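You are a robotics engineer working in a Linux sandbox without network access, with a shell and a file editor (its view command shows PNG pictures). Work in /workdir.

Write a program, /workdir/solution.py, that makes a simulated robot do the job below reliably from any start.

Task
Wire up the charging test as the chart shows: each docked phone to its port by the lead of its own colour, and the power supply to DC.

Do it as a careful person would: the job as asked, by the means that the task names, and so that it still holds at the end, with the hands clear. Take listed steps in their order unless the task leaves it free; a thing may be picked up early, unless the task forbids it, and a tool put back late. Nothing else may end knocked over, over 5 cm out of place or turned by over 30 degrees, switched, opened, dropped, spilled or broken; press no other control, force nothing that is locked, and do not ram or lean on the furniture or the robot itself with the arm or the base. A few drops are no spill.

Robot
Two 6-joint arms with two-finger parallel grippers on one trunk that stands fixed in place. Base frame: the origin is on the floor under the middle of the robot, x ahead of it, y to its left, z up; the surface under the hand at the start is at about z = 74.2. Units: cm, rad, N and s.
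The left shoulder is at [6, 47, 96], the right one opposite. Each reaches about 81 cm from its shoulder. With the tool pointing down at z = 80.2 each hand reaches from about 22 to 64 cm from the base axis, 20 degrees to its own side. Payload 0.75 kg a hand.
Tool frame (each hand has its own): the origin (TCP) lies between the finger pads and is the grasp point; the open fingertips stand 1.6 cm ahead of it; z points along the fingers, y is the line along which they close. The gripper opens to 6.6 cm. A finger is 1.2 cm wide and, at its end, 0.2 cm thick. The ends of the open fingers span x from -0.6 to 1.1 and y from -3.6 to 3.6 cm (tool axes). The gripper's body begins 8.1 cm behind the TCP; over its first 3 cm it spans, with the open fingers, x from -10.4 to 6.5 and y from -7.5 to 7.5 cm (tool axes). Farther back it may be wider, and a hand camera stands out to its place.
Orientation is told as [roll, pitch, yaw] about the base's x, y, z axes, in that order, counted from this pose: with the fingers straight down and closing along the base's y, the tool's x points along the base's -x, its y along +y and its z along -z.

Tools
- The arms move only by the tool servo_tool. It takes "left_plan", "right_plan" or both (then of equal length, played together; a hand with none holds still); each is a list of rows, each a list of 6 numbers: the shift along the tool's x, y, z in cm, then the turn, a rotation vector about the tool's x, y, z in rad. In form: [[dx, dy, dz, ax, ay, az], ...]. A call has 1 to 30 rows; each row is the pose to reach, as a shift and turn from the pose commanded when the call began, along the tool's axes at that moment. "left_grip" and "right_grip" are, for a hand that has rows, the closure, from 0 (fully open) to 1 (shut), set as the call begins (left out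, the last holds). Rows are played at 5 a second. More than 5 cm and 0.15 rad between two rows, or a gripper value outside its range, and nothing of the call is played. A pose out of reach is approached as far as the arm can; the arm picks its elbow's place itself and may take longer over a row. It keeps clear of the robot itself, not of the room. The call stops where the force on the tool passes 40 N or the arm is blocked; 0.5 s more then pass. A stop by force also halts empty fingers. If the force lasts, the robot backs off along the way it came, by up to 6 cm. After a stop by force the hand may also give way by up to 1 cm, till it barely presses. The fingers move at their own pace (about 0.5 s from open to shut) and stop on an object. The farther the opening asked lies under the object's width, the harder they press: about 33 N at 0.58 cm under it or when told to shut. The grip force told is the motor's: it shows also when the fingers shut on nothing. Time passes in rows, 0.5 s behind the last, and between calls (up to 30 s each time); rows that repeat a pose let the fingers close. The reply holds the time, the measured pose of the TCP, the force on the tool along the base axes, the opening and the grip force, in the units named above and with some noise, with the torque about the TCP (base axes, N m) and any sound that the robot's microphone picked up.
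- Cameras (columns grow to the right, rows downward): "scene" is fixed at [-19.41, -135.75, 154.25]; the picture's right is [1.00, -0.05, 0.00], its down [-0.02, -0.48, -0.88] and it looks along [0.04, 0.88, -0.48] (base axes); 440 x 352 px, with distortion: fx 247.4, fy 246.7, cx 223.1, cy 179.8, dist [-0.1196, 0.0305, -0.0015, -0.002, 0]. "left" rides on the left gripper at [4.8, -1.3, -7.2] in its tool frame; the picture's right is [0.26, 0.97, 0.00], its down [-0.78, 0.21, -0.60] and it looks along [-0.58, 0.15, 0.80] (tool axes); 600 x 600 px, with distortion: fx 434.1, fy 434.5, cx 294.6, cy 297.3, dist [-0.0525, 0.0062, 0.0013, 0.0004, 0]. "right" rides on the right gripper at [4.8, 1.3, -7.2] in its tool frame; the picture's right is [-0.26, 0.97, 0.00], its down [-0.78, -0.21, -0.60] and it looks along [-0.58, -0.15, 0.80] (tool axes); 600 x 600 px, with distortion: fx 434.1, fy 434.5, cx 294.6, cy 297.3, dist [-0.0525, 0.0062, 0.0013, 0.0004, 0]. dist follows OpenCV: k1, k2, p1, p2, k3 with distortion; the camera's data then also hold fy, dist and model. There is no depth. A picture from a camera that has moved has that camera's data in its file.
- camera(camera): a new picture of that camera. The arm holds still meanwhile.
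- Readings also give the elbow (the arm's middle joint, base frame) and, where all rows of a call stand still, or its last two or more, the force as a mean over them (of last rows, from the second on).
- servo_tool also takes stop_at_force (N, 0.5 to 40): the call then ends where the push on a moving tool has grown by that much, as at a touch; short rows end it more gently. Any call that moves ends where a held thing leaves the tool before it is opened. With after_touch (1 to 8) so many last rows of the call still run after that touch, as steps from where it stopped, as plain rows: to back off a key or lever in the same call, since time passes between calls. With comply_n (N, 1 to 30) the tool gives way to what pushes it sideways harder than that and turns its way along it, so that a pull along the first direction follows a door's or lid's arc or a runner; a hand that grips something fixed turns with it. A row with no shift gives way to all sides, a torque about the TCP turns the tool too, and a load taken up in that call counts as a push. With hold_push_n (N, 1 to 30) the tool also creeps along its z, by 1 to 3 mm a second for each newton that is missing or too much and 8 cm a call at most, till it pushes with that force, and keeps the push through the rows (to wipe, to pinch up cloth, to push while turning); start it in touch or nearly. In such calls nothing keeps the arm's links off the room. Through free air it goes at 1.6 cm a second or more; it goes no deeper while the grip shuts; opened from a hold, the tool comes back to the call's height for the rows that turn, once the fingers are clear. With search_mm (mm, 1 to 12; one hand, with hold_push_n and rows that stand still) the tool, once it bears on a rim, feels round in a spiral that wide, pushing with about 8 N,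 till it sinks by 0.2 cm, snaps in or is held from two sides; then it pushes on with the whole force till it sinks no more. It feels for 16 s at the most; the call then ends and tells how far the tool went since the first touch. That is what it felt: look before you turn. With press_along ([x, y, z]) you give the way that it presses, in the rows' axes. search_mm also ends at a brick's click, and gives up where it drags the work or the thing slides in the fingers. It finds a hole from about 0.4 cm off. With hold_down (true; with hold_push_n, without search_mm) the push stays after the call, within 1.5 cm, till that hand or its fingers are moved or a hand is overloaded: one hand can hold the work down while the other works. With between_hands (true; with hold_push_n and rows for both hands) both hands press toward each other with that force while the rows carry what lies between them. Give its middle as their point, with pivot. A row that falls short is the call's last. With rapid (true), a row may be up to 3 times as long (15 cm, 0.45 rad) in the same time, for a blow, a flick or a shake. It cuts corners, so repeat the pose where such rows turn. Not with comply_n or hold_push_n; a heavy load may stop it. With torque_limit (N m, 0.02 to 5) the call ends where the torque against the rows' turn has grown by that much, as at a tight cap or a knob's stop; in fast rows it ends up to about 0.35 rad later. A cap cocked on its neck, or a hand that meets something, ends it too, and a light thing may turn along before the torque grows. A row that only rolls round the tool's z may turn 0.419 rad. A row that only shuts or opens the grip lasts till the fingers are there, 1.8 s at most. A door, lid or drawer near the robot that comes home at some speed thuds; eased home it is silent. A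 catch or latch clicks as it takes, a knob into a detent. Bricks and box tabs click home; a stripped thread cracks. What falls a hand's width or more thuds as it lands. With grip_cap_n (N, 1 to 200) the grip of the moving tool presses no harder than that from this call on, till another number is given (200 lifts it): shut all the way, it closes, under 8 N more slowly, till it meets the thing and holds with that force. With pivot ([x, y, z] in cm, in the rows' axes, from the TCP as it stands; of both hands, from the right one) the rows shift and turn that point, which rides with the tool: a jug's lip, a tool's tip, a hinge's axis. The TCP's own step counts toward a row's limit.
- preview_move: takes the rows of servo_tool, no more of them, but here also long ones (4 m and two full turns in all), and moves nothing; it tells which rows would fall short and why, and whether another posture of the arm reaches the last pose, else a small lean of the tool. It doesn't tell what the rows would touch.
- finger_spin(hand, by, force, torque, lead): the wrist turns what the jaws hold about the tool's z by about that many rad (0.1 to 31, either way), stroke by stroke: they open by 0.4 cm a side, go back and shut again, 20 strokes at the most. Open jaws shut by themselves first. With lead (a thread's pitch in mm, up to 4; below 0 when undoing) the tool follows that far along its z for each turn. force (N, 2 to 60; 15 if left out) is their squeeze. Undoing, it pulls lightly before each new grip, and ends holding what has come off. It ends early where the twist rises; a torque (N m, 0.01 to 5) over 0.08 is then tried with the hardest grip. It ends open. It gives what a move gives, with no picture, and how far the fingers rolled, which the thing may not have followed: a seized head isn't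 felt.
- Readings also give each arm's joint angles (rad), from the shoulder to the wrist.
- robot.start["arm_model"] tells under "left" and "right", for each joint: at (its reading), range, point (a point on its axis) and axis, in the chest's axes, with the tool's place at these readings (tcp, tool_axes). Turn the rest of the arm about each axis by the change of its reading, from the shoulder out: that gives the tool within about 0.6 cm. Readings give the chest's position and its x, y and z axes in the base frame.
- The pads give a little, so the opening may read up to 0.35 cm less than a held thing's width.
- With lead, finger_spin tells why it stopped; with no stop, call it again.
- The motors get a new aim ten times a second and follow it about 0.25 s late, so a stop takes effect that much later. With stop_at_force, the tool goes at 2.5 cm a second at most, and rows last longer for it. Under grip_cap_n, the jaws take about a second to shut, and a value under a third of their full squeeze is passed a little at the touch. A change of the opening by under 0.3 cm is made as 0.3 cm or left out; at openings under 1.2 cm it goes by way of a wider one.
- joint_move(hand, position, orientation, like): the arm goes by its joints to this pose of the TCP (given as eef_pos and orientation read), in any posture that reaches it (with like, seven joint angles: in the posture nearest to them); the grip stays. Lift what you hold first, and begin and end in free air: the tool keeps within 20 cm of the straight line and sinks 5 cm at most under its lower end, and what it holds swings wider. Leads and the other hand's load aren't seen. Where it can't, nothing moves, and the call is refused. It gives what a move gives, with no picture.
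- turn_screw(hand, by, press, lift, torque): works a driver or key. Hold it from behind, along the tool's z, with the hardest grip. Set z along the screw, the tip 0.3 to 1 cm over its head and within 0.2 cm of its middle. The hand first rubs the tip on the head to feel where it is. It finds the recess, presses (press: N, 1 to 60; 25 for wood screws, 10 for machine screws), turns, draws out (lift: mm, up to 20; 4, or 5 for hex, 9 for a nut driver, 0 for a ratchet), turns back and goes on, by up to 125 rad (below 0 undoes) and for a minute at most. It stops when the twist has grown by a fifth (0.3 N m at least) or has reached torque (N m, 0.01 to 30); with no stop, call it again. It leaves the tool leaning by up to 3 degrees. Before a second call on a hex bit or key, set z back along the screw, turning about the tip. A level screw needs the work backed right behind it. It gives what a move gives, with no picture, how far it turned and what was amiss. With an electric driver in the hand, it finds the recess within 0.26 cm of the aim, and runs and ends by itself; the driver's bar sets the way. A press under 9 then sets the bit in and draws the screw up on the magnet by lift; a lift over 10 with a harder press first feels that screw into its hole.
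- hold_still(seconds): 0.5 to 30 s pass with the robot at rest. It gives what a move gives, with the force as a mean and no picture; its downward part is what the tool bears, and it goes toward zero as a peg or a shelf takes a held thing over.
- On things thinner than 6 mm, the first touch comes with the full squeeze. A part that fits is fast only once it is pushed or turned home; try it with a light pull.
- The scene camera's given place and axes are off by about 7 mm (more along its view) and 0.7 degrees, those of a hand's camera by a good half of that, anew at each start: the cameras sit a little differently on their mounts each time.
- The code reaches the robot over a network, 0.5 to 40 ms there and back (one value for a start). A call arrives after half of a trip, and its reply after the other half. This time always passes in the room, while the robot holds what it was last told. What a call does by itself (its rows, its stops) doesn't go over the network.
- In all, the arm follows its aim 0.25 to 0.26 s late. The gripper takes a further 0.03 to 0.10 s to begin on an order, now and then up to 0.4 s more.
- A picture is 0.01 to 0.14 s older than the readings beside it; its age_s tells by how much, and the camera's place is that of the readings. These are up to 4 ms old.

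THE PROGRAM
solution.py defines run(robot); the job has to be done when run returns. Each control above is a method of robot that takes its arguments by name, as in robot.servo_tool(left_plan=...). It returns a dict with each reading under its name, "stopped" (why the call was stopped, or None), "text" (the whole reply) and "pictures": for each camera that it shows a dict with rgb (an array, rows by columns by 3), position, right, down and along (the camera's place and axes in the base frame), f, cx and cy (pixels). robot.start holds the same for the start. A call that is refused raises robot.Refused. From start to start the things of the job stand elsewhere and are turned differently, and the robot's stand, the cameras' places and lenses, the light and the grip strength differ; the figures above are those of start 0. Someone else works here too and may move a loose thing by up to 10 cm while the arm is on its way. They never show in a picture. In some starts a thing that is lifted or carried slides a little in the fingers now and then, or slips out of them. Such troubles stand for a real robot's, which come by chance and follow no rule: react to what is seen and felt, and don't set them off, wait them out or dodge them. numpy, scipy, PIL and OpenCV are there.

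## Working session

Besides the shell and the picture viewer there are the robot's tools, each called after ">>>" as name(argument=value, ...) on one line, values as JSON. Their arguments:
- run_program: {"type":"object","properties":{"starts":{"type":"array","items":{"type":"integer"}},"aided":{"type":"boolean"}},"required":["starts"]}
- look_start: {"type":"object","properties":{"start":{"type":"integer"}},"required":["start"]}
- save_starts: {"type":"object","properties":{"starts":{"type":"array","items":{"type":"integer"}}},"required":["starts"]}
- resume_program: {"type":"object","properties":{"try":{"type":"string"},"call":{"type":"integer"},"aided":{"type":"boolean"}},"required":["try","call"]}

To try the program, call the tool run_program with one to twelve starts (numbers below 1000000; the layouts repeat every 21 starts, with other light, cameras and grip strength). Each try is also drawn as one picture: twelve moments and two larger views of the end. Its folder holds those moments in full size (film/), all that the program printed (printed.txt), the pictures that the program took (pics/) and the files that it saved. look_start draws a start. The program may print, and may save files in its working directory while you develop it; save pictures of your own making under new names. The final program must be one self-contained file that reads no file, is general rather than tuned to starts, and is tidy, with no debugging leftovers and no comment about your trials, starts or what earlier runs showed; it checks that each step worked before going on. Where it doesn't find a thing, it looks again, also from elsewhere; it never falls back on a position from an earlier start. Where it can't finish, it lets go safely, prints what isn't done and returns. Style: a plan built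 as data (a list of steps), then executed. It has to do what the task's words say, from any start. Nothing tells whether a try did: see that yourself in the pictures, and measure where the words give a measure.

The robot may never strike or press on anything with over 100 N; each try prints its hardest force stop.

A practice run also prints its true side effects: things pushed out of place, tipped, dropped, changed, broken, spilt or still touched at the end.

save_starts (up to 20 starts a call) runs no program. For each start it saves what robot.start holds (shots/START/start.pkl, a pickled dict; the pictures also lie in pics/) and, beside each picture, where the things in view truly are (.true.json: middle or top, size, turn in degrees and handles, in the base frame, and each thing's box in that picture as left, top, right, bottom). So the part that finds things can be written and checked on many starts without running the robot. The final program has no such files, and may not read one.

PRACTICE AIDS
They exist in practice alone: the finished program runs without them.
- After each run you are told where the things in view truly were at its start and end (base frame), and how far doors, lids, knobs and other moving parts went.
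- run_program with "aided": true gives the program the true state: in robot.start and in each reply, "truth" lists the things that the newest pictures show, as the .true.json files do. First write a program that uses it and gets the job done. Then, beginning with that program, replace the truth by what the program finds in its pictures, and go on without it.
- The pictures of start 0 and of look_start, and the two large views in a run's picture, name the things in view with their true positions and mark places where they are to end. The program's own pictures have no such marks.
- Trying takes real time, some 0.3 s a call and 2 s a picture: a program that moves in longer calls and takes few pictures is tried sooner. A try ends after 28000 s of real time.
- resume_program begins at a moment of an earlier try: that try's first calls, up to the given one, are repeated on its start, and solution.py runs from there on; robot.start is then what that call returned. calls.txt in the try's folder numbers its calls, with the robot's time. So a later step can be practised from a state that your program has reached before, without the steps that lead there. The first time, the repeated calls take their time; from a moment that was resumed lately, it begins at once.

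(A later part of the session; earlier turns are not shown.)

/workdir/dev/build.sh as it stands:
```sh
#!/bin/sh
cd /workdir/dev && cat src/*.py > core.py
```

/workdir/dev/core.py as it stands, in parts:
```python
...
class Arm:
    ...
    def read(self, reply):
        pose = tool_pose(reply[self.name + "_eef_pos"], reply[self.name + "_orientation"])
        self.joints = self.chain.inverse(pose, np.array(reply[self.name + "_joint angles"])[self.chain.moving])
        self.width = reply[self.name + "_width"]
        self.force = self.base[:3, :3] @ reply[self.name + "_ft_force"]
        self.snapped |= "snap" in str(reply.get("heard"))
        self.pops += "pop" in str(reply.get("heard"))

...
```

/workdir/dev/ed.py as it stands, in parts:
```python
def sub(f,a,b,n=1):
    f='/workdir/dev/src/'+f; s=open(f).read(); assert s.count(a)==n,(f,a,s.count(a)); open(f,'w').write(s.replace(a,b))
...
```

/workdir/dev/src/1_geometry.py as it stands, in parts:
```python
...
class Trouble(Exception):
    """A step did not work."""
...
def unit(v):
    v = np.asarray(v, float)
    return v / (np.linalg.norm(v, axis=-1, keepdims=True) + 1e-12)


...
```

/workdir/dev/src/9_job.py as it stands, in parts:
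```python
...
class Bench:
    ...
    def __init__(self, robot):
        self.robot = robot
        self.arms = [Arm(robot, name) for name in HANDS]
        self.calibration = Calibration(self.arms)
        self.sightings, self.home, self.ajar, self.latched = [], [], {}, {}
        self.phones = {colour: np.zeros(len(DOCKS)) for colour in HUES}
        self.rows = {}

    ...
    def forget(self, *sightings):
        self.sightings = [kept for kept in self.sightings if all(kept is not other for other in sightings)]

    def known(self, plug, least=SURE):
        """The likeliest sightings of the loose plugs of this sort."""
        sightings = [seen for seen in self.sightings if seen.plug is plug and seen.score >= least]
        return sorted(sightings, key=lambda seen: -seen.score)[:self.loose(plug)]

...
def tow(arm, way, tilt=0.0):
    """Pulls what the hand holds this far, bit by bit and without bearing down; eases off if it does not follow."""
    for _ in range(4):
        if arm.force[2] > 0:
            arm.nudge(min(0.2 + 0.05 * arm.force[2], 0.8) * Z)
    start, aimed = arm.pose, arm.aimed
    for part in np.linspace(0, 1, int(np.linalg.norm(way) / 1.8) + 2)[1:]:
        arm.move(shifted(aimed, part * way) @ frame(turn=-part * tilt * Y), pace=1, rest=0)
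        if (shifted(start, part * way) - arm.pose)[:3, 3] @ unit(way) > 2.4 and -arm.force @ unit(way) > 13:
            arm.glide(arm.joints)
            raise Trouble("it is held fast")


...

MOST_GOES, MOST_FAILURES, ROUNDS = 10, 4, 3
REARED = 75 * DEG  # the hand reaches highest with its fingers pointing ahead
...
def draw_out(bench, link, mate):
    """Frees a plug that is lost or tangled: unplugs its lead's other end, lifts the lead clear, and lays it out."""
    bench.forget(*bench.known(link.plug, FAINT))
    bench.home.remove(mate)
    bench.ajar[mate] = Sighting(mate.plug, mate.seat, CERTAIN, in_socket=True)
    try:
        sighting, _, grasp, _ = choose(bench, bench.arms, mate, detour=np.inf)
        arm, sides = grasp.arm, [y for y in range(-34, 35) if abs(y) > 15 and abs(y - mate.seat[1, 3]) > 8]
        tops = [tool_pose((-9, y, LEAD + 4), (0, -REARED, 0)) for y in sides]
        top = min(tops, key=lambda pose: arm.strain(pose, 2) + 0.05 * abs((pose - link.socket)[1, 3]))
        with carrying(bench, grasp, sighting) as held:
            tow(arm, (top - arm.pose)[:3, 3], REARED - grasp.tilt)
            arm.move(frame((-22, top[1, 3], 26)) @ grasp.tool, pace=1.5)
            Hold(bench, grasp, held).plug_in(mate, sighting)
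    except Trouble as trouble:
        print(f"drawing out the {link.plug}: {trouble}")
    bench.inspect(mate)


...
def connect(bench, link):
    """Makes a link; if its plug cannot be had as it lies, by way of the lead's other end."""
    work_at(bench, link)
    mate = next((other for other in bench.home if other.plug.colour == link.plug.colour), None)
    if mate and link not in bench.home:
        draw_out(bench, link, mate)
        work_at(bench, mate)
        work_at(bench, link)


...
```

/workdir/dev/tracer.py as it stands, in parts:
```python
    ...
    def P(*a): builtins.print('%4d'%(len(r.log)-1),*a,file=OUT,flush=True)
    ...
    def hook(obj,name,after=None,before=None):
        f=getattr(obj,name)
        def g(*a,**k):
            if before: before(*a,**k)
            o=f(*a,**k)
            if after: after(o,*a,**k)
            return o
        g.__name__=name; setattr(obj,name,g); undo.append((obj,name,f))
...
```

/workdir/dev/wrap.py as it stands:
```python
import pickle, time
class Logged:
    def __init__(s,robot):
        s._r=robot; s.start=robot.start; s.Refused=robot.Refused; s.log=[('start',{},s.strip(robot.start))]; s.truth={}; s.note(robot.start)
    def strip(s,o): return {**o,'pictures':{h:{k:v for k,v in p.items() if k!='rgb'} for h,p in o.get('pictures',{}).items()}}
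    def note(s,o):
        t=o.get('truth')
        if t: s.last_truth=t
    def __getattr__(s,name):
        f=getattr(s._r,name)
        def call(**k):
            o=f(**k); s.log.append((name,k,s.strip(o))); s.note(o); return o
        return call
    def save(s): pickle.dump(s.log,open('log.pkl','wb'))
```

```bash
cd /workdir/dev; sed -n 292,312p src/9_job.py; cat src/8_ways.py
```

```text
            on_rim = PUSHES[level] > 16 and tip[0] < first + 0.29
            if on_rim or np.abs(tip[1:]).max() > 0.3 or tip[0] > self.plug.kind.tip + 0.5:
                break
            if level < 3 or tip[0] < depth + 0.06:
                level += 1
            depth = max(depth, tip[0])
        arm.glide(arm.joints + (0 if arm.snapped else lag), rest=2)

    def withdraw(self, socket):
        """Draws the tip back out of the socket. Tells whether it came."""
        for _ in range(4):
            self.arm.nudge(-1.5 * X)
            if self.tip(socket)[0] < -0.8:
                return True
        self.arm.glide(self.arm.joints)
        return self.tip(socket)[0] < 0.2

    def plug_in(self, link, sighting):
        """Returns once the link's socket has taken the plug. One that had to be pulled out may have slid far."""
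        arm, socket = self.arm, link.socket
        self.measure(0.3 if sighting.in_socket else 0.03)
# --------------------------------------------------------- ways to take a plug

FINGER_END = 1.647
CORD = 0.25
MAT_FRONT, MAT_SIDE = -25, 39
SLACK_LEAD, TAUT_LEAD, LEAD = 20, 35, 42
BODY_TILTS, BODY_SPOTS = (30, 36, 22, 41, 17, 12, 46, 3), (0.6, 0.9, 0.2, -0.2)
LOW_TILTS, CORD_ROLLS = (10, 0, 20, 32), (0, 22, -22)
GRIPPER = np.vstack([grid(np.linspace(-10.4, 6.5, 9), np.linspace(-7.5, 7.5, 9), [-8.1]),
                     grid([4, 6.5], [-3, 0, 3], [-5.5])])


def hand_points(opening):
    """Points on the tapered fingers and on the gripper's body, in tool axes."""
    back, along, out, side = grid(np.arange(0, 7, 0.6), np.linspace(0, 1, 5), [0, 0.5, 1], [1, -1]).T
    fingers = np.c_[along - 0.15 + back * (0.56 * along - 0.35),
                    side * (opening / 2 + out * (0.2 + 0.41 * back)),
                    FINGER_END - back]
    return np.vstack([fingers, GRIPPER])


def meets(points, boxes):
    points = np.reshape(points, (-1, 1, 3))
    return ((points > boxes[:, 0] - 0.2) & (points < boxes[:, 1] + 0.2)).all(2).any()


@dataclass
class Grasp:
    """How a hand takes a plug.

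    The spot, in the plug's axes, is where the fingers' front corners come. They close on
    something of this half width, from this gap, and draw it back by drag before lifting.
    A plug that points away from the rig may be taken with the hand turned about.
    """
    arm: Arm
    plug: Plug
    tilt: float
    spot: np.ndarray
    half: float
    gap: float
    about: bool = False
    drag: float = 0.0

    @property
    def by_body(self):
        return self.half > CORD

    @property
    def opening(self):
        return 2 * (self.half + self.gap)

    @property
    def tool(self):
        """The tool's pose in the plug's axes."""
        height = FINGER_END * np.cos(self.tilt) + 0.95 * np.sin(self.tilt) - self.plug.kind.half[2]
        facing = frame(-X, np.pi * Z) if self.about else frame()
        return self.spot @ facing @ tool_pose((-1.6 * np.sin(self.tilt), 0, height), (0, -self.tilt, 0))

    def likeness(self, other):
        same_spot = np.allclose(self.spot, other.spot, atol=0.2)
        return 1.2 * (self.by_body == other.by_body) + 0.3 * (self.arm is other.arm) + 0.5 * same_spot

    def pose_of(self, sighting):
        """The plug's pose that this grasp goes by."""
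        return sighting.stance if self.by_body else sighting.level

    def suited_to(self, sighting, boxes):
        """The tool's pose that follows the plug's pitch and roll as far as it can, and the way to come from."""
        roll = sighting.roll if 0.15 < abs(sighting.roll) < 1.3 else 0.0
        rolls = np.linspace(np.clip(roll, -0.75, 0.75), 0, 9)
        flat = frame(sighting.place, heading(sighting.pose) * Z)
        poses = [pose @ frame(turn=roll * X) for roll in rolls for pose in (sighting.stance, flat)]
        pose = next((pose for pose in poses if self.strain(pose, boxes) < np.inf), flat)
        tool = pose @ frame(np.clip(2 * pose[2, 1], -1, 1) * (self.gap - 0.3) * Y) @ self.tool
        lowest = apply(tool, hand_points(self.opening))[:, 2].min()
        return shifted(tool, max(-lowest, 0) * Z), unit(np.cross(flat[:3, 0], pose[:3, 1]))

    def drawn(self, pose, part=1.0):
        """The plug's pose after this part of the drag."""
        return shifted(pose, -part * self.drag * unit((pose @ self.spot)[:3, 0] * [1, 1, 0]))

    def strain(self, pose, boxes=RIG_BOXES):
        """How awkward it is to come down on the plug at this pose; endless if the hand would meet anything."""
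        points = apply(pose @ self.tool, hand_points(self.opening))
        if points[-len(GRIPPER):, 2].min() < 0 or meets(points + np.arange(5)[:, None, None] * Z, boxes):
            return np.inf
        return self.arm.strain(pose @ self.tool)

    def plugging_strain(self, seat):
        return max(self.strain(shifted(seat, 0.15 * X)), self.arm.strain(shifted(seat, -3 * X) @ self.tool))


def body_holds(plug, gaps=(0.7, 0.35)):
    """Each (spot, half width, gap) for taking a plug by its body, with what speaks against it."""
    return [((frame(along * X), plug.kind.half[1], gap), abs(along - 0.6) + (0.7 - gap))
            for along in BODY_SPOTS for gap in gaps]


def clutter_in(view):
    """How surely each pixel shows a lead; what the fingers hide counts a little."""
    black = cv2.morphologyEx(lead_mask(view, "black"), cv2.MORPH_OPEN, np.ones((3, 3)))
    return np.where(view.clear > 0, np.maximum(view.coloured(), black), np.float32(0.07))


class Surroundings:
    """What lies on and around a plug, as a view from above shows it."""

    def __init__(self, view, sighting):
        self.view, self.plug, self.pose = view, sighting.plug, sighting.level
        self.lead, self.lead_shows = trace_lead(view, sighting)
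        to_camera = inv(view.camera) @ sighting.pose

        def filled(*clouds):
            image = np.zeros(view.clear.shape, np.uint8)
            for cloud in clouds:
                corners = np.int32(np.round(view.pixels(apply(to_camera, cloud))))
                cv2.fillConvexPoly(image, cv2.convexHull(corners), 1)
            return image > 0

        cord = [apply(spot, grid([-0.4, 0.4], [-0.35, 0.35], [-0.35, 0])) for spot in self.lead]
        tip = apply(self.plug.nose, grid([-1, 0.3], np.array([-1, 1]) * (self.plug.kind.blade + 0.2), [-0.4, 0.2]))
        own = filled(self.plug.body * 1.15, self.plug.sleeve * [1, 1.3, 1.3], tip, *cord)
        foreign = cv2.erode(view.foreign(self.plug.colour), np.ones((2, 2)))
        self.clutter = np.where(own, foreign, clutter_in(view))
        alike = lead_mask(view, self.plug.colour) * view.clear > 0.5
        touching = np.uint8(alike & ~own & filled(self.plug.body * [1.9, 1.8, 1.5]))
        touching = cv2.findNonZero(cv2.erode(touching, np.ones((4, 4))))
        if touching is not None:
            cv2.fillConvexPoly(self.clutter, cv2.convexHull(touching), 1)

    def clutter_at(self, points):
        return self.view.at(self.clutter, apply(self.pose, points))

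    def hindrance(self, spot, half, gap):
        """How much lies where the fingers would come down, and how much would be caught between them."""
        lengthwise, crosswise = np.linspace(-1.8, 0.2, 11), np.linspace(-1, 1, 17)
        weights = np.where(lengthwise > -1.1, 1, 0.3)

        def blocked(reach):
            points = apply(spot, grid(lengthwise, reach * crosswise, [0]))
            widths = 2 * reach * self.clutter_at(points).reshape(len(lengthwise), -1).mean(1)
            return weights * ramp(widths, 0.06, 0.4)

        wide, narrow = blocked(half + gap + 0.2), blocked(half)
        return 4 * wide.max() + 4 * wide.mean() + 4 * narrow.mean()

    def drag(self, spot, boxes):
        """How far the plug must be drawn back to come out from under what is over it, ahead of this spot."""
        nose = self.plug.nose[0, 3]
        line = [(x, 0, 0) for x in np.arange(-1.4, nose, 0.2)] + [pose[:3, 3] for pose in self.lead]
        line = np.array([point for point in line if point[0] > spot[0, 3] - 0.5])
        points = line[:, None] + np.linspace(-1, 1, 9)[:, None] * (self.plug.kind.half[1] + 0.2) * Y
        if self.clutter_at(points).mean(1).max() < 0.2 and not meets(apply(self.pose, points) + 2.7 * Z, boxes):
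            return 0.0
        ahead, *_, x = (self.pose @ spot)[0]
        return min(nose - spot[0, 3] + 2.5, max(x - MAT_FRONT if ahead > 0 else -7 - x, 2))

    def holds(self):
        """Each (spot, half width, gap) at which the plug can be taken, with what speaks against it."""
        holds = body_holds(self.plug)
        for index, roll in itertools.product(range(1, len(self.lead) - 2), CORD_ROLLS):
            cost = 1 + 0.1 * index + 0.08 * abs(roll) + 4 * (1 - self.lead_shows[index:index + 3].mean())
            holds.append(((self.lead[index] @ frame(turn=roll * DEG * X), CORD, 0.45), cost))
        return [(hold, cost + self.hindrance(*hold)) for hold, cost in holds]


def plugging_grasps(arms, plug, seat):
    """For each arm and tilt that allow it, the best grasp for putting the plug into its seat, and its cost."""
    found = []
    for arm, (rank, tilt) in itertools.product(arms, enumerate(BODY_TILTS)):
        grasps = [(Grasp(arm, plug, tilt * DEG, *hold), cost) for hold, cost in body_holds(plug, [0.7])]
        costs = [cost + 0.3 * rank + grasp.plugging_strain(seat) for grasp, cost in grasps]
        if min(costs) < np.inf:
            found.append((grasps[np.argmin(costs)][0], min(costs)))
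    return found


def choose_grasp(arms, sighting, seat, boxes, around=None, failed=(), detour=2.0):
    """The best grasp of a lying plug, and whether it also serves to plug it in; None if there is none."""
    plug = sighting.plug
    holds = around.holds() if around else body_holds(plug)
    takers = plugging_grasps(arms, plug, seat)
    able = [grasp.arm for grasp, _ in takers]
    detour += min((cost for _, cost in takers), default=0)
    options = []
    for (hold, cost), arm, about in itertools.product(holds, arms, {False, sighting.level[0, 0] < -0.2}):
        for rank, tilt in enumerate(BODY_TILTS if hold[1] > CORD and not about else LOW_TILTS):
            grasp = Grasp(arm, plug, tilt * DEG, *hold, about)
            own = cost + 0.3 * about + sum(grasp.likeness(old) for old in failed)
            handing_on = 0 if arm in able else 1.2 if grasp.by_body else 2.0
            options.append((own + 0.12 * rank + detour + handing_on, grasp, False))
            if grasp.by_body and arm in able and not about:
                options.append((own + 0.3 * rank, grasp, True))
    best, chosen = np.inf, None
    for cost, grasp, direct in sorted(options, key=lambda option: option[0]):
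        pose = grasp.pose_of(sighting)
        if cost - 0.3 < best and grasp.arm.serves(pose @ grasp.tool):
            grasp.drag = around.drag(grasp.spot, boxes) if around else 0.0
            parts = (0, 0.5, 1) if grasp.drag else (0,)
            cost += max(grasp.strain(grasp.drawn(pose, part), boxes) for part in parts)
            cost += grasp.plugging_strain(seat) if direct else 0
            if cost < best:
                best, chosen = cost, (grasp, direct)
    return chosen


def level_poses(places, yaws):
    poses = np.tile(np.eye(4), (len(places), 1, 1))
    poses[:, :3, :3], poses[:, :3, 3] = Rotation.from_rotvec(yaws[:, None] * Z).as_matrix(), places
    return poses


def prospects(arms, plug, seat, start):
    """Places on the mat, how the plug would head if brought to each, and how ill that suits plugging it in.

    Let go, a plug swings into line with its stiff lead.
    """
    places = grid(np.arange(-21, -8), np.arange(1 - MAT_SIDE, MAT_SIDE), [plug.kind.half[2]])
    away = places - np.minimum(apply(start, -15 * X), (-11, np.inf, np.inf))
    swung = np.arctan2(away[:, 1], away[:, 0])
    takers = plugging_grasps(arms, plug, seat)
    if not takers:
        raise Hopeless("neither hand reaches the socket")
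    ways = np.array([level_poses(places, swung + turn * DEG) for turn in (-20, -7, 7, 20)])
    strains = [taker.arm.strain(ways @ taker.tool, 2.5) + 0.5 * cost for taker, cost in takers]
    unfit = 1.2 * np.min(strains, axis=0).mean(0) + 0.5 * np.maximum(np.abs(swung) - 1, 0)
    return places, swung, unfit + 0.15 * np.maximum(13 - np.linalg.norm(away, axis=1), 0)


def handover(arms, sighting, seat):
    """Where a plug will have to be set down on the way to its seat; None if one hand can do it all."""
    takers = plugging_grasps(arms, sighting.plug, seat)
    costs = np.array([(cost, taker.arm.strain(sighting.level @ taker.tool)) for taker, cost in takers])
    if not takers or costs.sum(1).min() < costs[:, 0].min() + 1.5:
        return None
    places, _, unfit = prospects(arms, sighting.plug, seat, sighting.level)
    return places[np.argmin(unfit + 0.04 * np.linalg.norm(places - sighting.place, axis=1))]


def resting_places(arms, grasp, seat, start, tethers, least=0, leftmost=MAT_SIDE):
    """The poses on the mat to which this grasp may best bring the plug, and what speaks against each.

    It is to move at least so far, and to end no farther left than leftmost.
    A tether is where the lead's other end is fast. Far from it, a looped lead twists the plug onto its edge.
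    """
    places, swung, unfit = prospects(arms, grasp.plug, seat, start)
    poses = level_poses(places, np.clip(swung, -75 * DEG, 75 * DEG))
    far = np.linalg.norm(places - start[:3, 3], axis=1)
    costs = unfit + 0.04 * far if grasp.by_body else 0.1 * unfit + 0.2 * far
    costs += 0.3 * grasp.arm.strain(poses @ grasp.tool) + np.maximum(least - far, 0)
    costs += 0.2 * np.maximum(np.abs(places[:, 1]) + 9 - MAT_SIDE, 0) + np.maximum(places[:, 1] - leftmost, 0)
    for tether in tethers:
        spans = np.linalg.norm(places - tether, axis=1)
        costs += 0.12 * np.maximum(spans - SLACK_LEAD, 0) + 2 * np.maximum(spans - TAUT_LEAD, 0)
    best = np.argsort(costs)[:130]
    return poses[best], costs[best]
```

```bash
cd /workdir/dev; cat src/6_plugs.py; cat mk.sh; cat stub.py
```

```text
# ---------------------------------------------------------------------- plugs

@dataclass(frozen=True)
class Kind:
    """A plug's body by its half sizes and corner radius, and its metal tip's length and half width."""
    half: tuple
    radius: float
    tip: float
    blade: float


KINDS = {"slim": Kind((1.295, 0.638, 0.388), 0.24, 0.6, 0.42),
         "wide": Kind((1.345, 0.836, 0.436), 0.24, 0.9, 0.6),
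         "round": Kind((1.41, 0.56, 0.5), 0.2, 1.0, 0.27)}
SLEEVE = ((0.0, 0.345), (0.85, 0.25))
CERTAIN, SURE, FAINT = 1.1, 0.55, 0.3
NOSE_DOWN, ON_EDGE = (22 * DEG, 0), (0, 90 * DEG)
ROLLS = np.arange(-60, 91, 30) * DEG


def hull_samples(view, points, spacing):
    """Points along the outline of a convex cloud, their outward normals, and the outline."""
    pixels = np.float32(view.pixels(points))
    order = cv2.convexHull(pixels, returnPoints=False).ravel()
    order = np.r_[order, order[0]]
    run = np.r_[0, np.cumsum(np.linalg.norm(np.diff(pixels[order], axis=0), axis=1))]
    stops = np.linspace(0, run[-1], int(np.clip(run[-1] / spacing, 12, 120)), endpoint=False)
    samples = np.transpose([np.interp(stops, run, points[order, axis]) for axis in range(3)])
    sides = np.diff(pixels[order], axis=0)[np.minimum(np.searchsorted(run, stops, "right"), len(run) - 1) - 1]
    return samples, unit(sides)[:, ::-1] * [1, -1], pixels[order]


def depth_inside(outline, pixels):
    return np.array([cv2.pointPolygonTest(outline, (float(u), float(v)), True) for u, v in pixels])


class Plug:
    """One sort of plug: its colour, its kind, and the silhouette of its body and sleeve."""

    def __init__(self, colour, name):
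        self.colour, self.name = colour, name
        self.kind = kind = KINDS[name]
        self.key = colour if colour in HUES else "light"
        self.nose = frame((kind.half[0] + kind.tip) * X)
        round_off = unit(grid(*[[0, 0.2, 0.42, 0.68, 1]] * 3)[1:]) * kind.radius
        corner = np.unique(round_off.round(4), axis=0) + kind.half - kind.radius
        self.body = (grid(*[[1, -1]] * 3)[:, None] * corner).reshape(-1, 3)
        turns = np.arange(24) * np.pi / 12
        circle = np.c_[0 * turns, np.cos(turns), np.sin(turns)]
        self.sleeve = np.vstack([radius * circle - (kind.half[0] + back) * X for back, radius in SLEEVE])

    def __str__(self):
        return f"{self.colour} {self.name} plug"

    def fills(self, opening):
        """Whether fingers that read this opening hold it by its narrow sides."""
        return -0.25 < opening - 2 * self.kind.half[1] < 0.03

    def between(self, opening):
        """Its shape between fingers that read this opening: one that is nearly square may be held either way."""
        turned = copy.copy(self)
        turned.body = self.body[:, [0, 2, 1]]
        return turned if opening + 0.02 < sum(self.kind.half[1:]) else self

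    def template(self, view, pose):
        """Weights that reward the silhouette and punish its surroundings, centred on the plug."""
        scale = view.focal[0] / pose[2, 3]
        reach = int(3.2 * scale)
        middle = view.pixels(pose[:3, 3]) - reach

        def filled(points):
            image = np.zeros((2 * reach + 1,) * 2, np.uint8)
            corners = np.int32(16 * (view.pixels(apply(pose, points)) - middle))
            return cv2.fillConvexPoly(image, cv2.convexHull(corners), 1, shift=4)

        body, sleeve = filled(self.body[::5]), filled(self.sleeve)
        cable = filled(grid([-self.kind.half[0] - 0.6, -4], [-0.6, 0.6], [-0.2, 0.2]))
        away = cv2.distanceTransform(1 - (body | sleeve), cv2.DIST_L2, 3)
        around = (away > 0) & (away < 0.45 * scale) & (cable == 0)
        inside = body + 2.0 * (sleeve > body)
        return np.float32(inside / inside.sum() - around / around.sum())

    def covers(self, view, pose, mask):
        """How well its silhouette at this pose in camera axes matches a mask."""
        template = self.template(view, pose)
        return (template * cv2.getRectSubPix(np.float32(mask), template.shape, view.pixels(pose[:3, 3]))).sum()

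    def shine(self, view, pose):
        """How much lighter the metal tip is than the ground on its lighter side."""
        along = self.kind.half[0] + self.kind.tip * np.array([0.5, 0.65, 0.8])
        points = grid(np.array([-1, 0, 1]) * (self.kind.blade + 0.25), along, [0.1])[:, [1, 0, 2]]
        left, tip, right = sample(view.light, view.pixels(apply(pose, points))).reshape(3, 3).mean(1)
        return tip - max(left, right)

    def shows(self, view, pose):
        """The share of its body, at this pose in rig axes, that has its colour in the view."""
        points = apply(pose, grid(np.linspace(-1, 1, 9), np.linspace(-0.35, 0.35, 5), [0.1]))
        return view.at(lead_mask(view, self.colour), points).mean()

    def outline(self, view, pose):
        body, body_normals, body_line = hull_samples(view, apply(pose, self.body), 3)
        sleeve, sleeve_normals, sleeve_line = hull_samples(view, apply(pose, self.sleeve), 3)
        across = np.abs(sleeve_normals @ unit(np.diff(view.pixels(apply(pose, [-X, X])), axis=0)[0])) < 0.4
        points, normals = np.vstack([body, sleeve]), np.vstack([body_normals, sleeve_normals])
        seen = np.r_[depth_inside(sleeve_line, view.pixels(body)) < -3,
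                     across & (depth_inside(body_line, view.pixels(sleeve)) < -3)]
        pixels = view.pixels(points)
        seen &= ((pixels > 4) & (pixels < view.size - 5)).all(1) & (sample(view.clear, pixels) > 0.5)
        return points[seen], normals[seen] * (-1 if self.key in HUES else 1), np.full(seen.sum(), STEP)


def refine(view, shape, guess, cov, wide=False):
    """A plug's pose in camera axes, its covariance, and the share of its outline that was found."""
    found = fit(view, shape, guess, cov, search_edges(view, shape, guess, cov) if wide else None)
    return found.pose, np.linalg.inv(0.3 * found.info + np.linalg.inv(cov)), found.support


@dataclass
class Sighting:
    """A plug seen on the mat or in a socket."""
    plug: Plug
    pose: np.ndarray
    score: float
    in_socket: bool = False

    @property
    def place(self):
        return self.pose[:3, 3]

    @property
    def level(self):
        """The pose of the plug laid flat where it is."""
        return lying(self.plug, self.place, heading(self.pose))

    @property
    def pitch(self):
        return -np.arcsin(self.pose[2, 0])

    @property
    def roll(self):
        """How far it is rolled from lying on either broad face."""
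        return wrap(2 * np.arctan2(self.pose[2, 1], self.pose[2, 2])) / 2

    @property
    def stance(self):
        """The pose with any roll or slight pitch left out."""
        return frame(self.place, heading(self.pose) * Z) @ frame(turn=self.pitch * ramp(abs(self.pitch), 0.1, 0.2) * Y)

    def gone_from(self, view):
        """Whether the view plainly shows its place, and nothing of it there."""
        near = np.linalg.norm(view.camera[:3, 3] - self.place) < 40
        in_sight = near and view.at(view.clear, apply(self.pose, self.plug.body[::20])).min() > 0.5
        return in_sight and self.plug.shows(view, self.pose) < 0.1


def find_again(view, seen, cov=None):
    """A plug in a close view, and its covariance in camera axes, given that of an earlier close view if any.

    A twisted lead may hold its plug at any roll.
    """
    plug, to_camera = seen.plug, inv(view.camera)
    masked, mask = view.without_foreign(plug.colour), lead_mask(view, plug.colour)
    upright, doubt = to_camera @ seen.stance, 0.4 if cov is None else 0.08
    usual = spread(upright, [doubt, doubt, 0.05, 0.04, 0.04, 0.06]) + (0 if cov is None else cov)
    fits = [refine(masked, plug, to_camera @ seen.pose, usual, wide=True)]
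    if fits[0][2] < 0.68:
        loose, poses = usual + spread(upright, [0, 0, 0.15, 0.25, 0.2, 0.1]), [seen.pose]
        if cov is None and plug.colour in HUES:
            poses += [lying(plug, seen.place, heading(seen.pose), seen.pitch, roll) for roll in ROLLS]
        fits += [refine(masked, plug, to_camera @ pose, loose, wide=True) for pose in poses]
    pose, found_cov, support = max(fits, key=lambda found: found[2] + plug.covers(view, found[0], mask))
    if support > 0.45:
        return Sighting(plug, view.camera @ pose, support), found_cov
    if plug.shows(view, seen.pose) < 0.2:
        raise Trouble("it is not where it was seen")
    return seen, usual


def find_in_seat(view, plug, seat):
    """A plug at or somewhat before its seat, found by the outline of its rear half."""
    view, home = view.without_foreign(plug.colour), inv(view.camera) @ seat
    front = view.pixels(apply(home, grid([-0.3, 3], [-1.5, 1.5], [-0.5, 0.5])))
    cv2.fillConvexPoly(view.clear, cv2.convexHull(np.int32(front)), 0)
    cov = spread(home, [0.12, 0.08, 0.04, 0.03, 0.04, 0.04])
    fits = [refine(view, plug, home @ frame(-gap * X), cov) for gap in np.arange(0, plug.kind.tip + 0.1, 0.2)]
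    pose, _, support = max(fits, key=lambda found: found[2])
    if support < SURE:
        loose = spread(home @ plug.nose, [0.3, 0.1, 0.1, 0.1, 0.15, 0.15])
        pose, _, support = refine(view, plug, home @ frame(-0.5 * X), loose, wide=True)
    return Sighting(plug, view.camera @ pose, support, in_socket=True)


def lead_mask(view, colour, distance=None):
    """How surely each pixel belongs to a lead of this colour; black ones are told by their size, glints and all."""
    if colour in HUES:
        return view.colour(colour)
    light = cv2.GaussianBlur(view.light, (0, 0), 1)
    size = int(2.4 * view.focal[0] / (distance or view.camera[2, 3])) | 1
    coloured = view.coloured()
    ground = cv2.morphologyEx(light - cv2.dilate(coloured, np.ones((3, 3))), cv2.MORPH_CLOSE, np.ones((size, size)))
    dark = ramp(ground - light, 0.3, 0.5)
    _, patches, stats, _ = cv2.connectedComponentsWithStats(np.uint8(dark < 0.2), connectivity=4)
    return np.maximum(dark, stats[patches, cv2.CC_STAT_AREA] < 0.5 * size ** 2) * (1 - coloured)


def on_plane(view, pixels, height):
    """Where the pixels' rays meet a level plane, and how deep in the picture that is."""
    rays = view.rays(pixels) @ view.camera[:3, :3].T
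    depth = (height - view.camera[2, 3]) / np.minimum(rays[..., 2], -1e-3)
    return view.camera[:3, 3] + depth[..., None] * rays, depth


def lying(plug, place, yaw, pitch=0.0, roll=0.0):
    turn = Rotation.from_euler("xyz", [roll, pitch, yaw]).as_matrix()
    return frame((place[0], place[1], np.abs(turn[2]) @ plug.kind.half), turn)


def find_plugs(view, plugs, boxes, hints=()):
    """The plugs of one colour that lie on the mat in this view, clear of the boxes, best first."""
    colour = plugs[0].colour
    pixels = grid(np.arange(view.size[1]), np.arange(view.size[0]))[:, ::-1].reshape(*view.clear.shape, 2)
    places, depth = on_plane(view, pixels, 0.45)
    scale = view.focal[0] / depth
    usable = (view.clear > 0) & (depth < 50) & (places[..., 0] < 4) & (np.abs(places[..., 1]) < 62)
    if not usable.any():
        return []
    mask = lead_mask(view, colour, np.percentile(depth[usable], 10)) * view.clear
    unsure = np.maximum(1 - view.clear, view.coloured())
    evidence = np.pad(np.maximum(mask, 0.4 * unsure), 300, constant_values=0.4).astype(np.float32)
    thick = cv2.distanceTransform(np.uint8(mask > 0.5), cv2.DIST_L2, 5) / scale
    peaks = np.argwhere((thick >= cv2.dilate(thick, np.ones((7, 7)))) & (thick > 0.32) & (thick < 1.3) & usable)
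    seeds = places[tuple(peaks[np.argsort(-thick[tuple(peaks.T)])].T)]
    seeds = [hint for hint in hints if view.at(np.float32(usable), hint) > 0.5] + list(
        seeds[~behind(boxes, view.camera[:3, 3], seeds)])
    view, tried, found = view.without_foreign(colour), [], []
    for place in seeds:
        if len(tried) < 14 and all(np.linalg.norm(place - other) > 1.2 for other in tried):
            tried.append(place)
            flat = [match_plug(view, plug, place, evidence) for plug in plugs]
            top = max(sighting.score for sighting in flat)
            stances = (NOSE_DOWN, ON_EDGE) if colour in HUES and 0.15 < top < 0.8 else ()
            odd = [match_plug(view, plug, place, evidence, *stance) for plug in plugs for stance in stances]
            found += flat + [sighting for sighting in odd if sighting.score > max(0.62, top + 0.1)]
    best = []
    for sighting in sorted(found, key=lambda sighting: -sighting.score):
        if sighting.score > FAINT and all(np.linalg.norm(sighting.place - other.place) > 2 for other in best):
            best.append(sighting)
    return best


def match_plug(view, plug, place, evidence, pitch=0.0, roll=0.0):
    """The best pose near a place for this plug, pitched and rolled about so: first by its area, then by its outline."""
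    def trial(yaw):
        pose = inv(view.camera) @ lying(plug, place, yaw, pitch, roll)
        template, slide = plug.template(view, pose), int(1.2 * view.focal[0] / pose[2, 3])
        middle = np.round(view.pixels(pose[:3, 3])).astype(int)
        (left, top), (right, bottom) = (middle + 300 + sign * (len(template) // 2 + slide) for sign in (-1, 1))
        scores = cv2.matchTemplate(evidence[top:bottom + 1, left:right + 1], template, cv2.TM_CCORR)
        _, score, _, at = cv2.minMaxLoc(scores)
        return score, yaw, tuple(middle + at - slide)

    coarse = max(trial(yaw) for yaw in np.arange(-180, 180, 20) * DEG)
    area, yaw, pixel = max(coarse, *(trial(coarse[1] + turn * DEG) for turn in (-7, 7)))
    height = lying(plug, place, 0, pitch, roll)[2, 3]
    pose = lying(plug, on_plane(view, np.array(pixel), height)[0], yaw, pitch, roll)
    if area < 0.3:
        return Sighting(plug, pose, 0.0)
    guess = inv(view.camera) @ pose
    upright = inv(view.camera) @ frame(pose[:3, 3], yaw * Z)
    cov = spread(upright, [0.2, 0.2, 0.08, 0.25 if roll else 0.05, 0.13 if pitch else 0.05, 0.1])
    seen, _, support = refine(view, plug, guess, cov)
    tip = 0.85 if pitch or roll else 0.75 + 0.25 * ramp(plug.shine(view, seen), 0.03, 0.15)
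    return Sighting(plug, view.camera @ seen, area * min(support / 0.7, 1.05) * tip)


def trace_lead(view, sighting):
    """Poses along the lead behind a lying plug, in the plug's axes, and how surely it shows at each."""
    plug, turns = sighting.plug, np.linspace(-0.2, 0.2, 9)
    mask = lead_mask(view, plug.colour) * view.clear
    evidence = cv2.GaussianBlur(np.maximum(mask, 0.3 * view.foreign(plug.colour)), (0, 0), 2)
    yaws, scores = np.zeros((1, 1)), np.zeros(1)
    for _ in range(20):
        turn = np.tile(turns, len(yaws))
        yaws = np.repeat(yaws, len(turns), axis=0)
        yaws = np.c_[yaws, yaws[:, -1] + turn]
        strides = -0.5 * np.dstack([np.cos(yaws), np.sin(yaws), 0 * yaws])[:, 1:]
        points = np.cumsum(strides, axis=1) - plug.kind.half[0] * X
        ground = apply(sighting.level, points) * [1, 1, 0.6]
        scores = np.repeat(scores, len(turns)) + view.at(evidence, ground[:, -1]) - 5 * turn ** 2
        keep = np.argsort(-scores)[:400]
        yaws, scores = yaws[keep], scores[keep]
    spots = [frame(point, yaw * Z) for point, yaw in zip(points[keep[0]], yaws[0, 1:])]
    return spots, view.at(mask, ground[keep[0]])


#!/bin/sh
# mk.sh RUN CALL "keys not home" "python statement(s)"
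cat > /workdir/solution.py <<P
import sys; sys.path.insert(0,'/workdir/dev')
import core, tracer, resume
from core import *
def main(robot):
    b,S=resume.bench_at('$1',$2,robot)
    links=list(S.values()); leads=links[:8]
    b.home=[l for k,l in S.items() if k not in '$3'.split()]
    for l in b.home: b.latched[l]=b.pops
    $4
    for a in b.arms: a.park()
    print('missing',[str(l) for l in links if l not in b.home])
def run(robot):
    tracer.traced(core,robot,main)
P
import sys; sys.path.insert(0,'/workdir/dev')
import importlib, core, tracer
def run(robot):
    tracer.traced(core,robot)
```

```bash
cd /workdir/dev; cp -r src src_045; cat > e1.py <<'E'
from ed import *
sub('9_job.py','''        self.sightings, self.home, self.ajar, self.latched = [], [], {}, {}
''','''        self.sightings, self.home, self.ajar, self.latched = [], [], {}, {}
        self.drawn_out = []
''')
sub('9_job.py','''@ unit(way) > 2.4 and -arm.force @ unit(way) > 13:''','''@ unit(way) > 1.8 and -arm.force @ unit(way) > 11:''')
sub('9_job.py','''    bench.forget(*bench.known(link.plug, FAINT))
    bench.home.remove(mate)
''','''    bench.forget(*bench.known(link.plug, FAINT))
    bench.drawn_out.append(link)
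    bench.home.remove(mate)
''')
sub('9_job.py','''        print(f"drawing out the {link.plug}: {trouble}")
''','''        print(f"drawing out the {link.plug}: {trouble}")
        bench.drawn_out += [link] * isinstance(trouble, Snagged)
''')
sub('9_job.py','''    if mate and link not in bench.home:
''','''    if mate and link not in bench.home and bench.drawn_out.count(link) < MOST_DRAWS:
''')
sub('9_job.py','''MOST_GOES, MOST_FAILURES, ROUNDS = 10, 4, 3''','''MOST_GOES, MOST_FAILURES, MOST_DRAWS, ROUNDS = 10, 4, 2, 3''')
sub('9_job.py','''raise Trouble("it is held fast")''','''raise Snagged("it is held fast")''')
E
python3 e1.py; sed -n 1,104p src/1_geometry.py; cat t33.py
```

```text
"""Wire up the charging test as its chart shows.

Lengths are in cm, angles in rad and forces in N; a pose is a 4x4 matrix.
The rig frame lies on the mat under the middle of the charger's front, with x
into the rig, y to the left and z up. A plug's frame lies in the middle of its
body, with x toward its metal tip.
"""
import copy
import itertools
from contextlib import contextmanager
from dataclasses import dataclass

import cv2
import numpy as np
from scipy.optimize import linear_sum_assignment
from scipy.spatial.transform import Rotation

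HANDS = ("left", "right")
MAT_Z = 74.2
X, Y, Z = np.eye(3)
DEG = np.pi / 180
FINGERS_DOWN = np.diag([-1.0, 1.0, -1.0])


class Trouble(Exception):
    """A step did not work."""


class Hopeless(Trouble):
    """A step cannot be done as things lie now."""


# ------------------------------------------------------------------ geometry

def unit(v):
    v = np.asarray(v, float)
    return v / (np.linalg.norm(v, axis=-1, keepdims=True) + 1e-12)


def wrap(angle):
    return (angle + np.pi) % (2 * np.pi) - np.pi


def frame(place=(0, 0, 0), turn=(0, 0, 0)):
    """The pose with this origin and this rotation matrix or vector."""
    turn = np.array(turn, float)
    pose = np.eye(4)
    pose[:3, :3] = turn if turn.ndim == 2 else cv2.Rodrigues(turn)[0]
    pose[:3, 3] = place
    return pose


def inv(pose):
    back = pose[:3, :3].T
    return frame(-back @ pose[:3, 3], back)


def apply(pose, points):
    return np.asarray(points, float) @ pose[:3, :3].T + pose[:3, 3]


def twist(pose):
    return np.r_[pose[:3, 3], Rotation.from_matrix(pose[:3, :3]).as_rotvec()]


def untwist(vector):
    return frame(vector[:3], vector[3:])


def adjoint(pose):
    """Takes a small twist from the pose's own axes to its parent's."""
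    turn, out = pose[:3, :3], np.zeros((6, 6))
    out[:3, :3] = out[3:, 3:] = turn
    out[:3, 3:] = np.cross(pose[:3, 3], turn.T).T
    return out


def spread(pose, sigmas):
    """Covariance, in the parent's axes, of errors given in the pose's own."""
    carry = adjoint(pose) * np.asarray(sigmas, float)
    return carry @ carry.T


def shifted(pose, by):
    return frame(by) @ pose


def heading(pose):
    return np.arctan2(pose[1, 0], pose[0, 0])


def tool_pose(place, angles):
    """The tool at this place and [roll, pitch, yaw]."""
    return frame(place, Rotation.from_euler("xyz", angles).as_matrix() @ FINGERS_DOWN)


def tool_angles(pose):
    return Rotation.from_matrix(pose[:3, :3] @ FINGERS_DOWN).as_euler("xyz")


def grid(*axes):
    return np.stack(np.meshgrid(*axes, indexing="ij"), -1).reshape(-1, len(axes)).astype(float)


import pickle,glob,re,numpy as np
np.set_printoptions(precision=1,suppress=True,linewidth=200)
import sys
for d in sorted(glob.glob('/workdir/runs/'+sys.argv[1])):
    try: L=open(d+'/out.txt').read().split('\n'); log=pickle.load(open(d+'/log.pkl','rb'))
    except Exception: continue
    for l in L:
        m=re.match(r'\s*(\d+)\s+pick (\w+) tilt (\d+).*drag ([\d.]+)',l)
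        if m and float(m[4])>0:
            i,h=int(m[1]),m[2]
            j=next((j for j in range(i,min(i+20,len(log))) if log[j][1].get(h+'_grip')==1),None)
            if j is None: continue
            z0=log[j][2][h+'_eef_pos'][2]
            print(d[-11:],j,h[0],'t'+m[3],m[4],' | '.join('%.0f/%.0f %+.1f%s'%(np.hypot(*log[k][2][h+'_ft_force'][:2]),log[k][2][h+'_ft_force'][2],log[k][2][h+'_eef_pos'][2]-z0,'P' if 'pop' in str(log[k][2].get('heard')) else '') for k in range(j,j+int(float(m[4])/1.8)+6) if h+'_ft_force' in log[k][2]))
```

```bash
cd /workdir/dev; cat > e1.py <<'E'
from ed import *
sub('9_job.py','''        bench.drawn_out += [link] * isinstance(trouble, Snagged)
''','')
sub('9_job.py','''raise Snagged("it is held fast")''','''raise Trouble("it is held fast")''')
E
python3 e1.py; cat tracer.py; cat sm.sh; cat odd.sh; ls ../runs | tail -30
```

```text
"""Development wrapper: runs core.run with a log."""
import sys; sys.path.insert(0,'/workdir/dev')
import pickle, builtins, time, traceback
import numpy as np
from scipy.spatial.transform import Rotation
from wrap import Logged
np.set_printoptions(precision=2,suppress=True,linewidth=200)
def eul(T): return np.r_[T[:3,3],Rotation.from_matrix(T[:3,:3]).as_euler('xyz',True)]
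def traced(C,robot,main=None):
    r=Logged(robot); OUT=open('out.txt','w'); REC=[]; S={'pic':0}
    def P(*a): builtins.print('%4d'%(len(r.log)-1),*a,file=OUT,flush=True)
    def both(*a): P('!!',*a); builtins.print(len(r.log)-1,*a)
    C.print=both; undo=[]
    def hook(obj,name,after=None,before=None):
        f=getattr(obj,name)
        def g(*a,**k):
            if before: before(*a,**k)
            o=f(*a,**k)
            if after: after(o,*a,**k)
            return o
        g.__name__=name; setattr(obj,name,g); undo.append((obj,name,f))
    def rig(o,c,arm,view):
        view.index=len(r.log)-1; S['cal']=c
        REC.append(dict(i=view.index,hand=arm.name,camera=view.camera,mount=arm.mount,width=arm.width,rig=c.rig,ok=o,fits=[],tag=S.get('tag','')))
    hook(C.Calibration,'see_rig',rig)
    def ref(o,view,plug,guess,cov,wide=False):
        if S.get('finding'): return
        REC[-1]['fits'].append((plug.colour,plug.name,guess,o[0],o[2]))
        P('   fit',plug,'wide' if wide else '',round(o[2],2),'moved',eul(C.inv(guess@plug.nose)@o[0]@plug.nose),'' if REC[-1]['ok'] else 'norig')
    hook(C,'refine',ref)
    def found(o,view,plugs,*a):
        S['finding']=0
        for g in o[:3]: g.score>.3 and REC[-1]['fits'].append((g.plug.colour,g.plug.name,None,C.inv(view.camera)@g.pose,g.score))
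        o=[g for g in o if g.score>(.3 if S.get('tag') else .55)]
        if o: P('  seen',*['%s %.1f %.1f %.0f (%.2f)'%(str(g.plug)[:-5],*g.pose[:2,3],C.heading(g.pose)*57.3,g.score) for g in o[:4]])
    hook(C,'find_plugs',found,lambda *a:S.update(finding=1))
    def con(b,step,*a,**k):
        S['tag']=str(step)
        if step not in b.home: P('== STEP',step)
    hook(C,'work_at',None,con); hook(C,'draw_out',None,lambda b,l,m:P('== STEP',m,'DRAW OUT')); hook(C,'lay_aside',None,con)
    hook(C,'pick_up',lambda o,b,g,s,*a:P('  gripped',g.arm.width,eul(g.tool@o)),lambda b,g,s,*a:P('  pick',g.arm.name,'tilt %.0f'%(g.tilt*57.3),'spot',g.spot[:2,3],'gap',g.gap,'drag %.1f'%g.drag,eul(s.pose)))
    hook(C,'make_plan',lambda o,b,p,c:P('PLAN',[a.__name__[0]+':'+str(s) for a,s in o if a.__name__!='review'],'rig',b.calibration.state[:4]))
    hook(C.Hold,'approach',lambda o,h,s:P('  approach',o,h.tip(s),'slack %.1f'%h.arm.slack(h.arm.pose)))
    def pb(h,s): S['push']=(h,s); S['trail']=[]
    def pa(o,h,s): S['push']=None; P('  push',h.arm.snapped,' '.join(S['trail']))
    hook(C.Hold,'push',pa,pb)
    hook(C,'unplug',lambda o,a,p:P('  unplugged at',S['F'],a.width))
    def give(o,a,f,p): S['F']=f
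    hook(C.Arm,'give',give)
    def gl(o,a,*x,**k):
        if S.get('push'): h,s=S['push']; S['trail'].append('%.0f%s:%.2f,%.2f,%.2f'%(S['F'][0],'%+.0f'%S['F'][1] if abs(S['F'][1])>.5 else '',*h.tip(s)))
    hook(C.Arm,'glide',gl)
    def pl(o,a,*x,**k):
        rep=r.log[-1][2]
        if rep['stopped']: P('  STOP',rep['stopped'][:100])
        if rep.get('heard'): P('  heard',rep['heard'])
        ex=[l[-110:] for l in rep['text'].split('\n') if 'out of reach' in l or not l.startswith(('left','right','t:','chest','stop','heard'))]
        if ex: P('  note',ex)
    hook(C.Arm,'play',pl)
    hook(C,'lower',None,lambda a,g,*x:P('  lower',g[:3,3],C.tool_angles(g)*57.3,a.width))
    hook(C,'abandon',None,lambda b,g,*a:P('  ABANDON',g.arm.width))
    def seat(o,v,plug,seat):
        S['finding']=0; REC[-1]['fits'].append((plug.colour,plug.name,None,C.inv(v.camera)@o.pose,o.score)); d=o.place-seat[:3,3]
        P('   seat' if o.score>.6 and np.linalg.norm(d)<.18 else '  SEAT?',plug,d,round(o.score,2))
    hook(C,'find_in_seat',seat,lambda *a:S.update(finding=1))
    try: (main or C.run)(r)
    except Exception: P(traceback.format_exc()); raise
    finally:
        r.save(); pickle.dump(REC,open('rec.pkl','wb'))
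        for obj,name,f in undo: setattr(obj,name,f)
#!/bin/sh
# sm.sh RUN: one line per step
for d in /workdir/runs/$1*; do echo "## $(basename $d) $(tail -1 $d/out.txt | awk '{print $1}') calls"; python3 - $d/out.txt <<'P'
import sys,re
line='';last={}
for l in open(sys.argv[1]):
    w=l.split()
    if len(w)<2: continue
    if w[1]=='==':
        if line: print(line)
        line=f'{w[0]} {w[3][:3]}.{w[4][:4]}:'+(' <DRAW>' if 'DRAW' in l else '')
    elif w[1]=='pick':
        n=[float(x) for x in re.findall(r'-?\d+\.?\d*',l[l.index('spot'):])]
        line+=f" [{w[2][0]}{w[4]}{' cord%.0f'%n[0] if n[0]<-1 else '' if n[0]==.6 else ' s%.1f'%n[0]}{' g' if n[2]==.35 else ''}{' drag%.0f'%n[3] if n[3] else ''} {n[4]:.0f},{n[5]:.0f},{n[9]:.0f}]"
    elif w[1]=='lower': n=[float(x) for x in re.findall(r'-?\d+\.?\d*',l[l.index('['):])]; line+=f'>{n[0]:.0f},{n[1]:.0f},{n[5]:.0f}'
    elif w[1]=='approach' and w[2]=='False': line+=' a!'+''.join(w[3:8]).split(']')[0][1:] if 0 else ' a!'
    elif w[1]=='push': line+=' P'+w[-1].split(':')[0] if w[2]=='True' else ' pFAIL'
    elif w[1]=='STOP': line+=f' STOP@{w[0]}'
    elif w[1]=='heard' and w[2]!='snap': line+=f" <{' '.join(w[2:])}@{w[0]}>"
    elif w[1]=='note': line+=f' <SHORT@{w[0]}>'
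    elif w[1]=='unplugged': line+=' <U'+re.findall(r'\d+',l)[1]+'>'
    elif w[1]=='ABANDON': line+=' ABANDON'
    elif w[1]=='!!': line+=f" !!{w[0]}:{l.split(': ')[-1].strip() if ': ' in l else l[7:].strip()}"
    elif w[1] in('seat','SEAT?'):
        n=[float(x) for x in re.findall(r'-?\d+\.?\d*',l[l.index('['):])]
        if n[3]>.5:
            d=(n[0]**2+n[1]**2+n[2]**2)**.5; last[w[2][:3]+w[3][0]+(str(len(last)>8 and 0) if 0 else '')]=d
            if d>.22: line+=f' ?{w[2][:3]}.{w[3][0]}{d:.2f}@{w[0]}'
    elif 'Traceback' in l: line+=' TRACEBACK'
print(line); print('final',*[f'{k}{v:.2f}' for k,v in last.items()])
P
done
#!/bin/sh
# odd.sh RUN: only the steps with something unusual
sh sm.sh $1 | awk '/^##/{printf "%s%s",(n++?"\n":""),$2; next} /^final/{m=0; for(i=2;i<=NF;i++){v=substr($i,5)+0; if(v>m)m=v}; printf " | max %s",m; next} {c=gsub(/\[/,"["); if(c>2||/!|STOP|FAIL|<|TRACE|ABANDON|P2[357]/) printf "\n   %s",$0}'; echo
034_start49
034_start54
034_start55
034_start56
034_start57
034_start58
034_start59
034_start60
035_start56
036_start56
037_start63
037_start65
037_start67
037_start68
037_start69
037_start70
037_start71
037_start74
037_start75
037_start77
037_start78
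037_start79
038_start78
039_start70
040_start70
041_start70
042_start70
043_start74
044_start79
045_start79
```

```bash
cd /workdir/dev; python3 - <<'E'
s=open('tracer.py').read()
s=s.replace("    hook(C,'lower',","""    def tw(o,a,*x,**k):
        if S.get('tow'):
            way,p0,a0,tr=S['tow']; u=C.unit(way); tr.append('%.1f/%.0f'%((a.aimed-a0-a.pose+p0)[:3,3]@u,-a.force@u))
    hook(C.Arm,'move',tw)
    tow0=C.tow
    def tow(a,way,*x):
        S['tow']=(way,a.pose,a.aimed,[])
        try: tow0(a,way,*x)
        finally: P('  tow',*S.pop('tow')[3])
    C.tow=tow; undo.append((C,'tow',tow0))
    hook(C,'lower',""")
open('tracer.py','w').write(s)
E
sh build.sh; awk 'length>120{print FILENAME": "FNR}' src/*.py; cp stub.py ../solution.py
```

```text
(no output)
```

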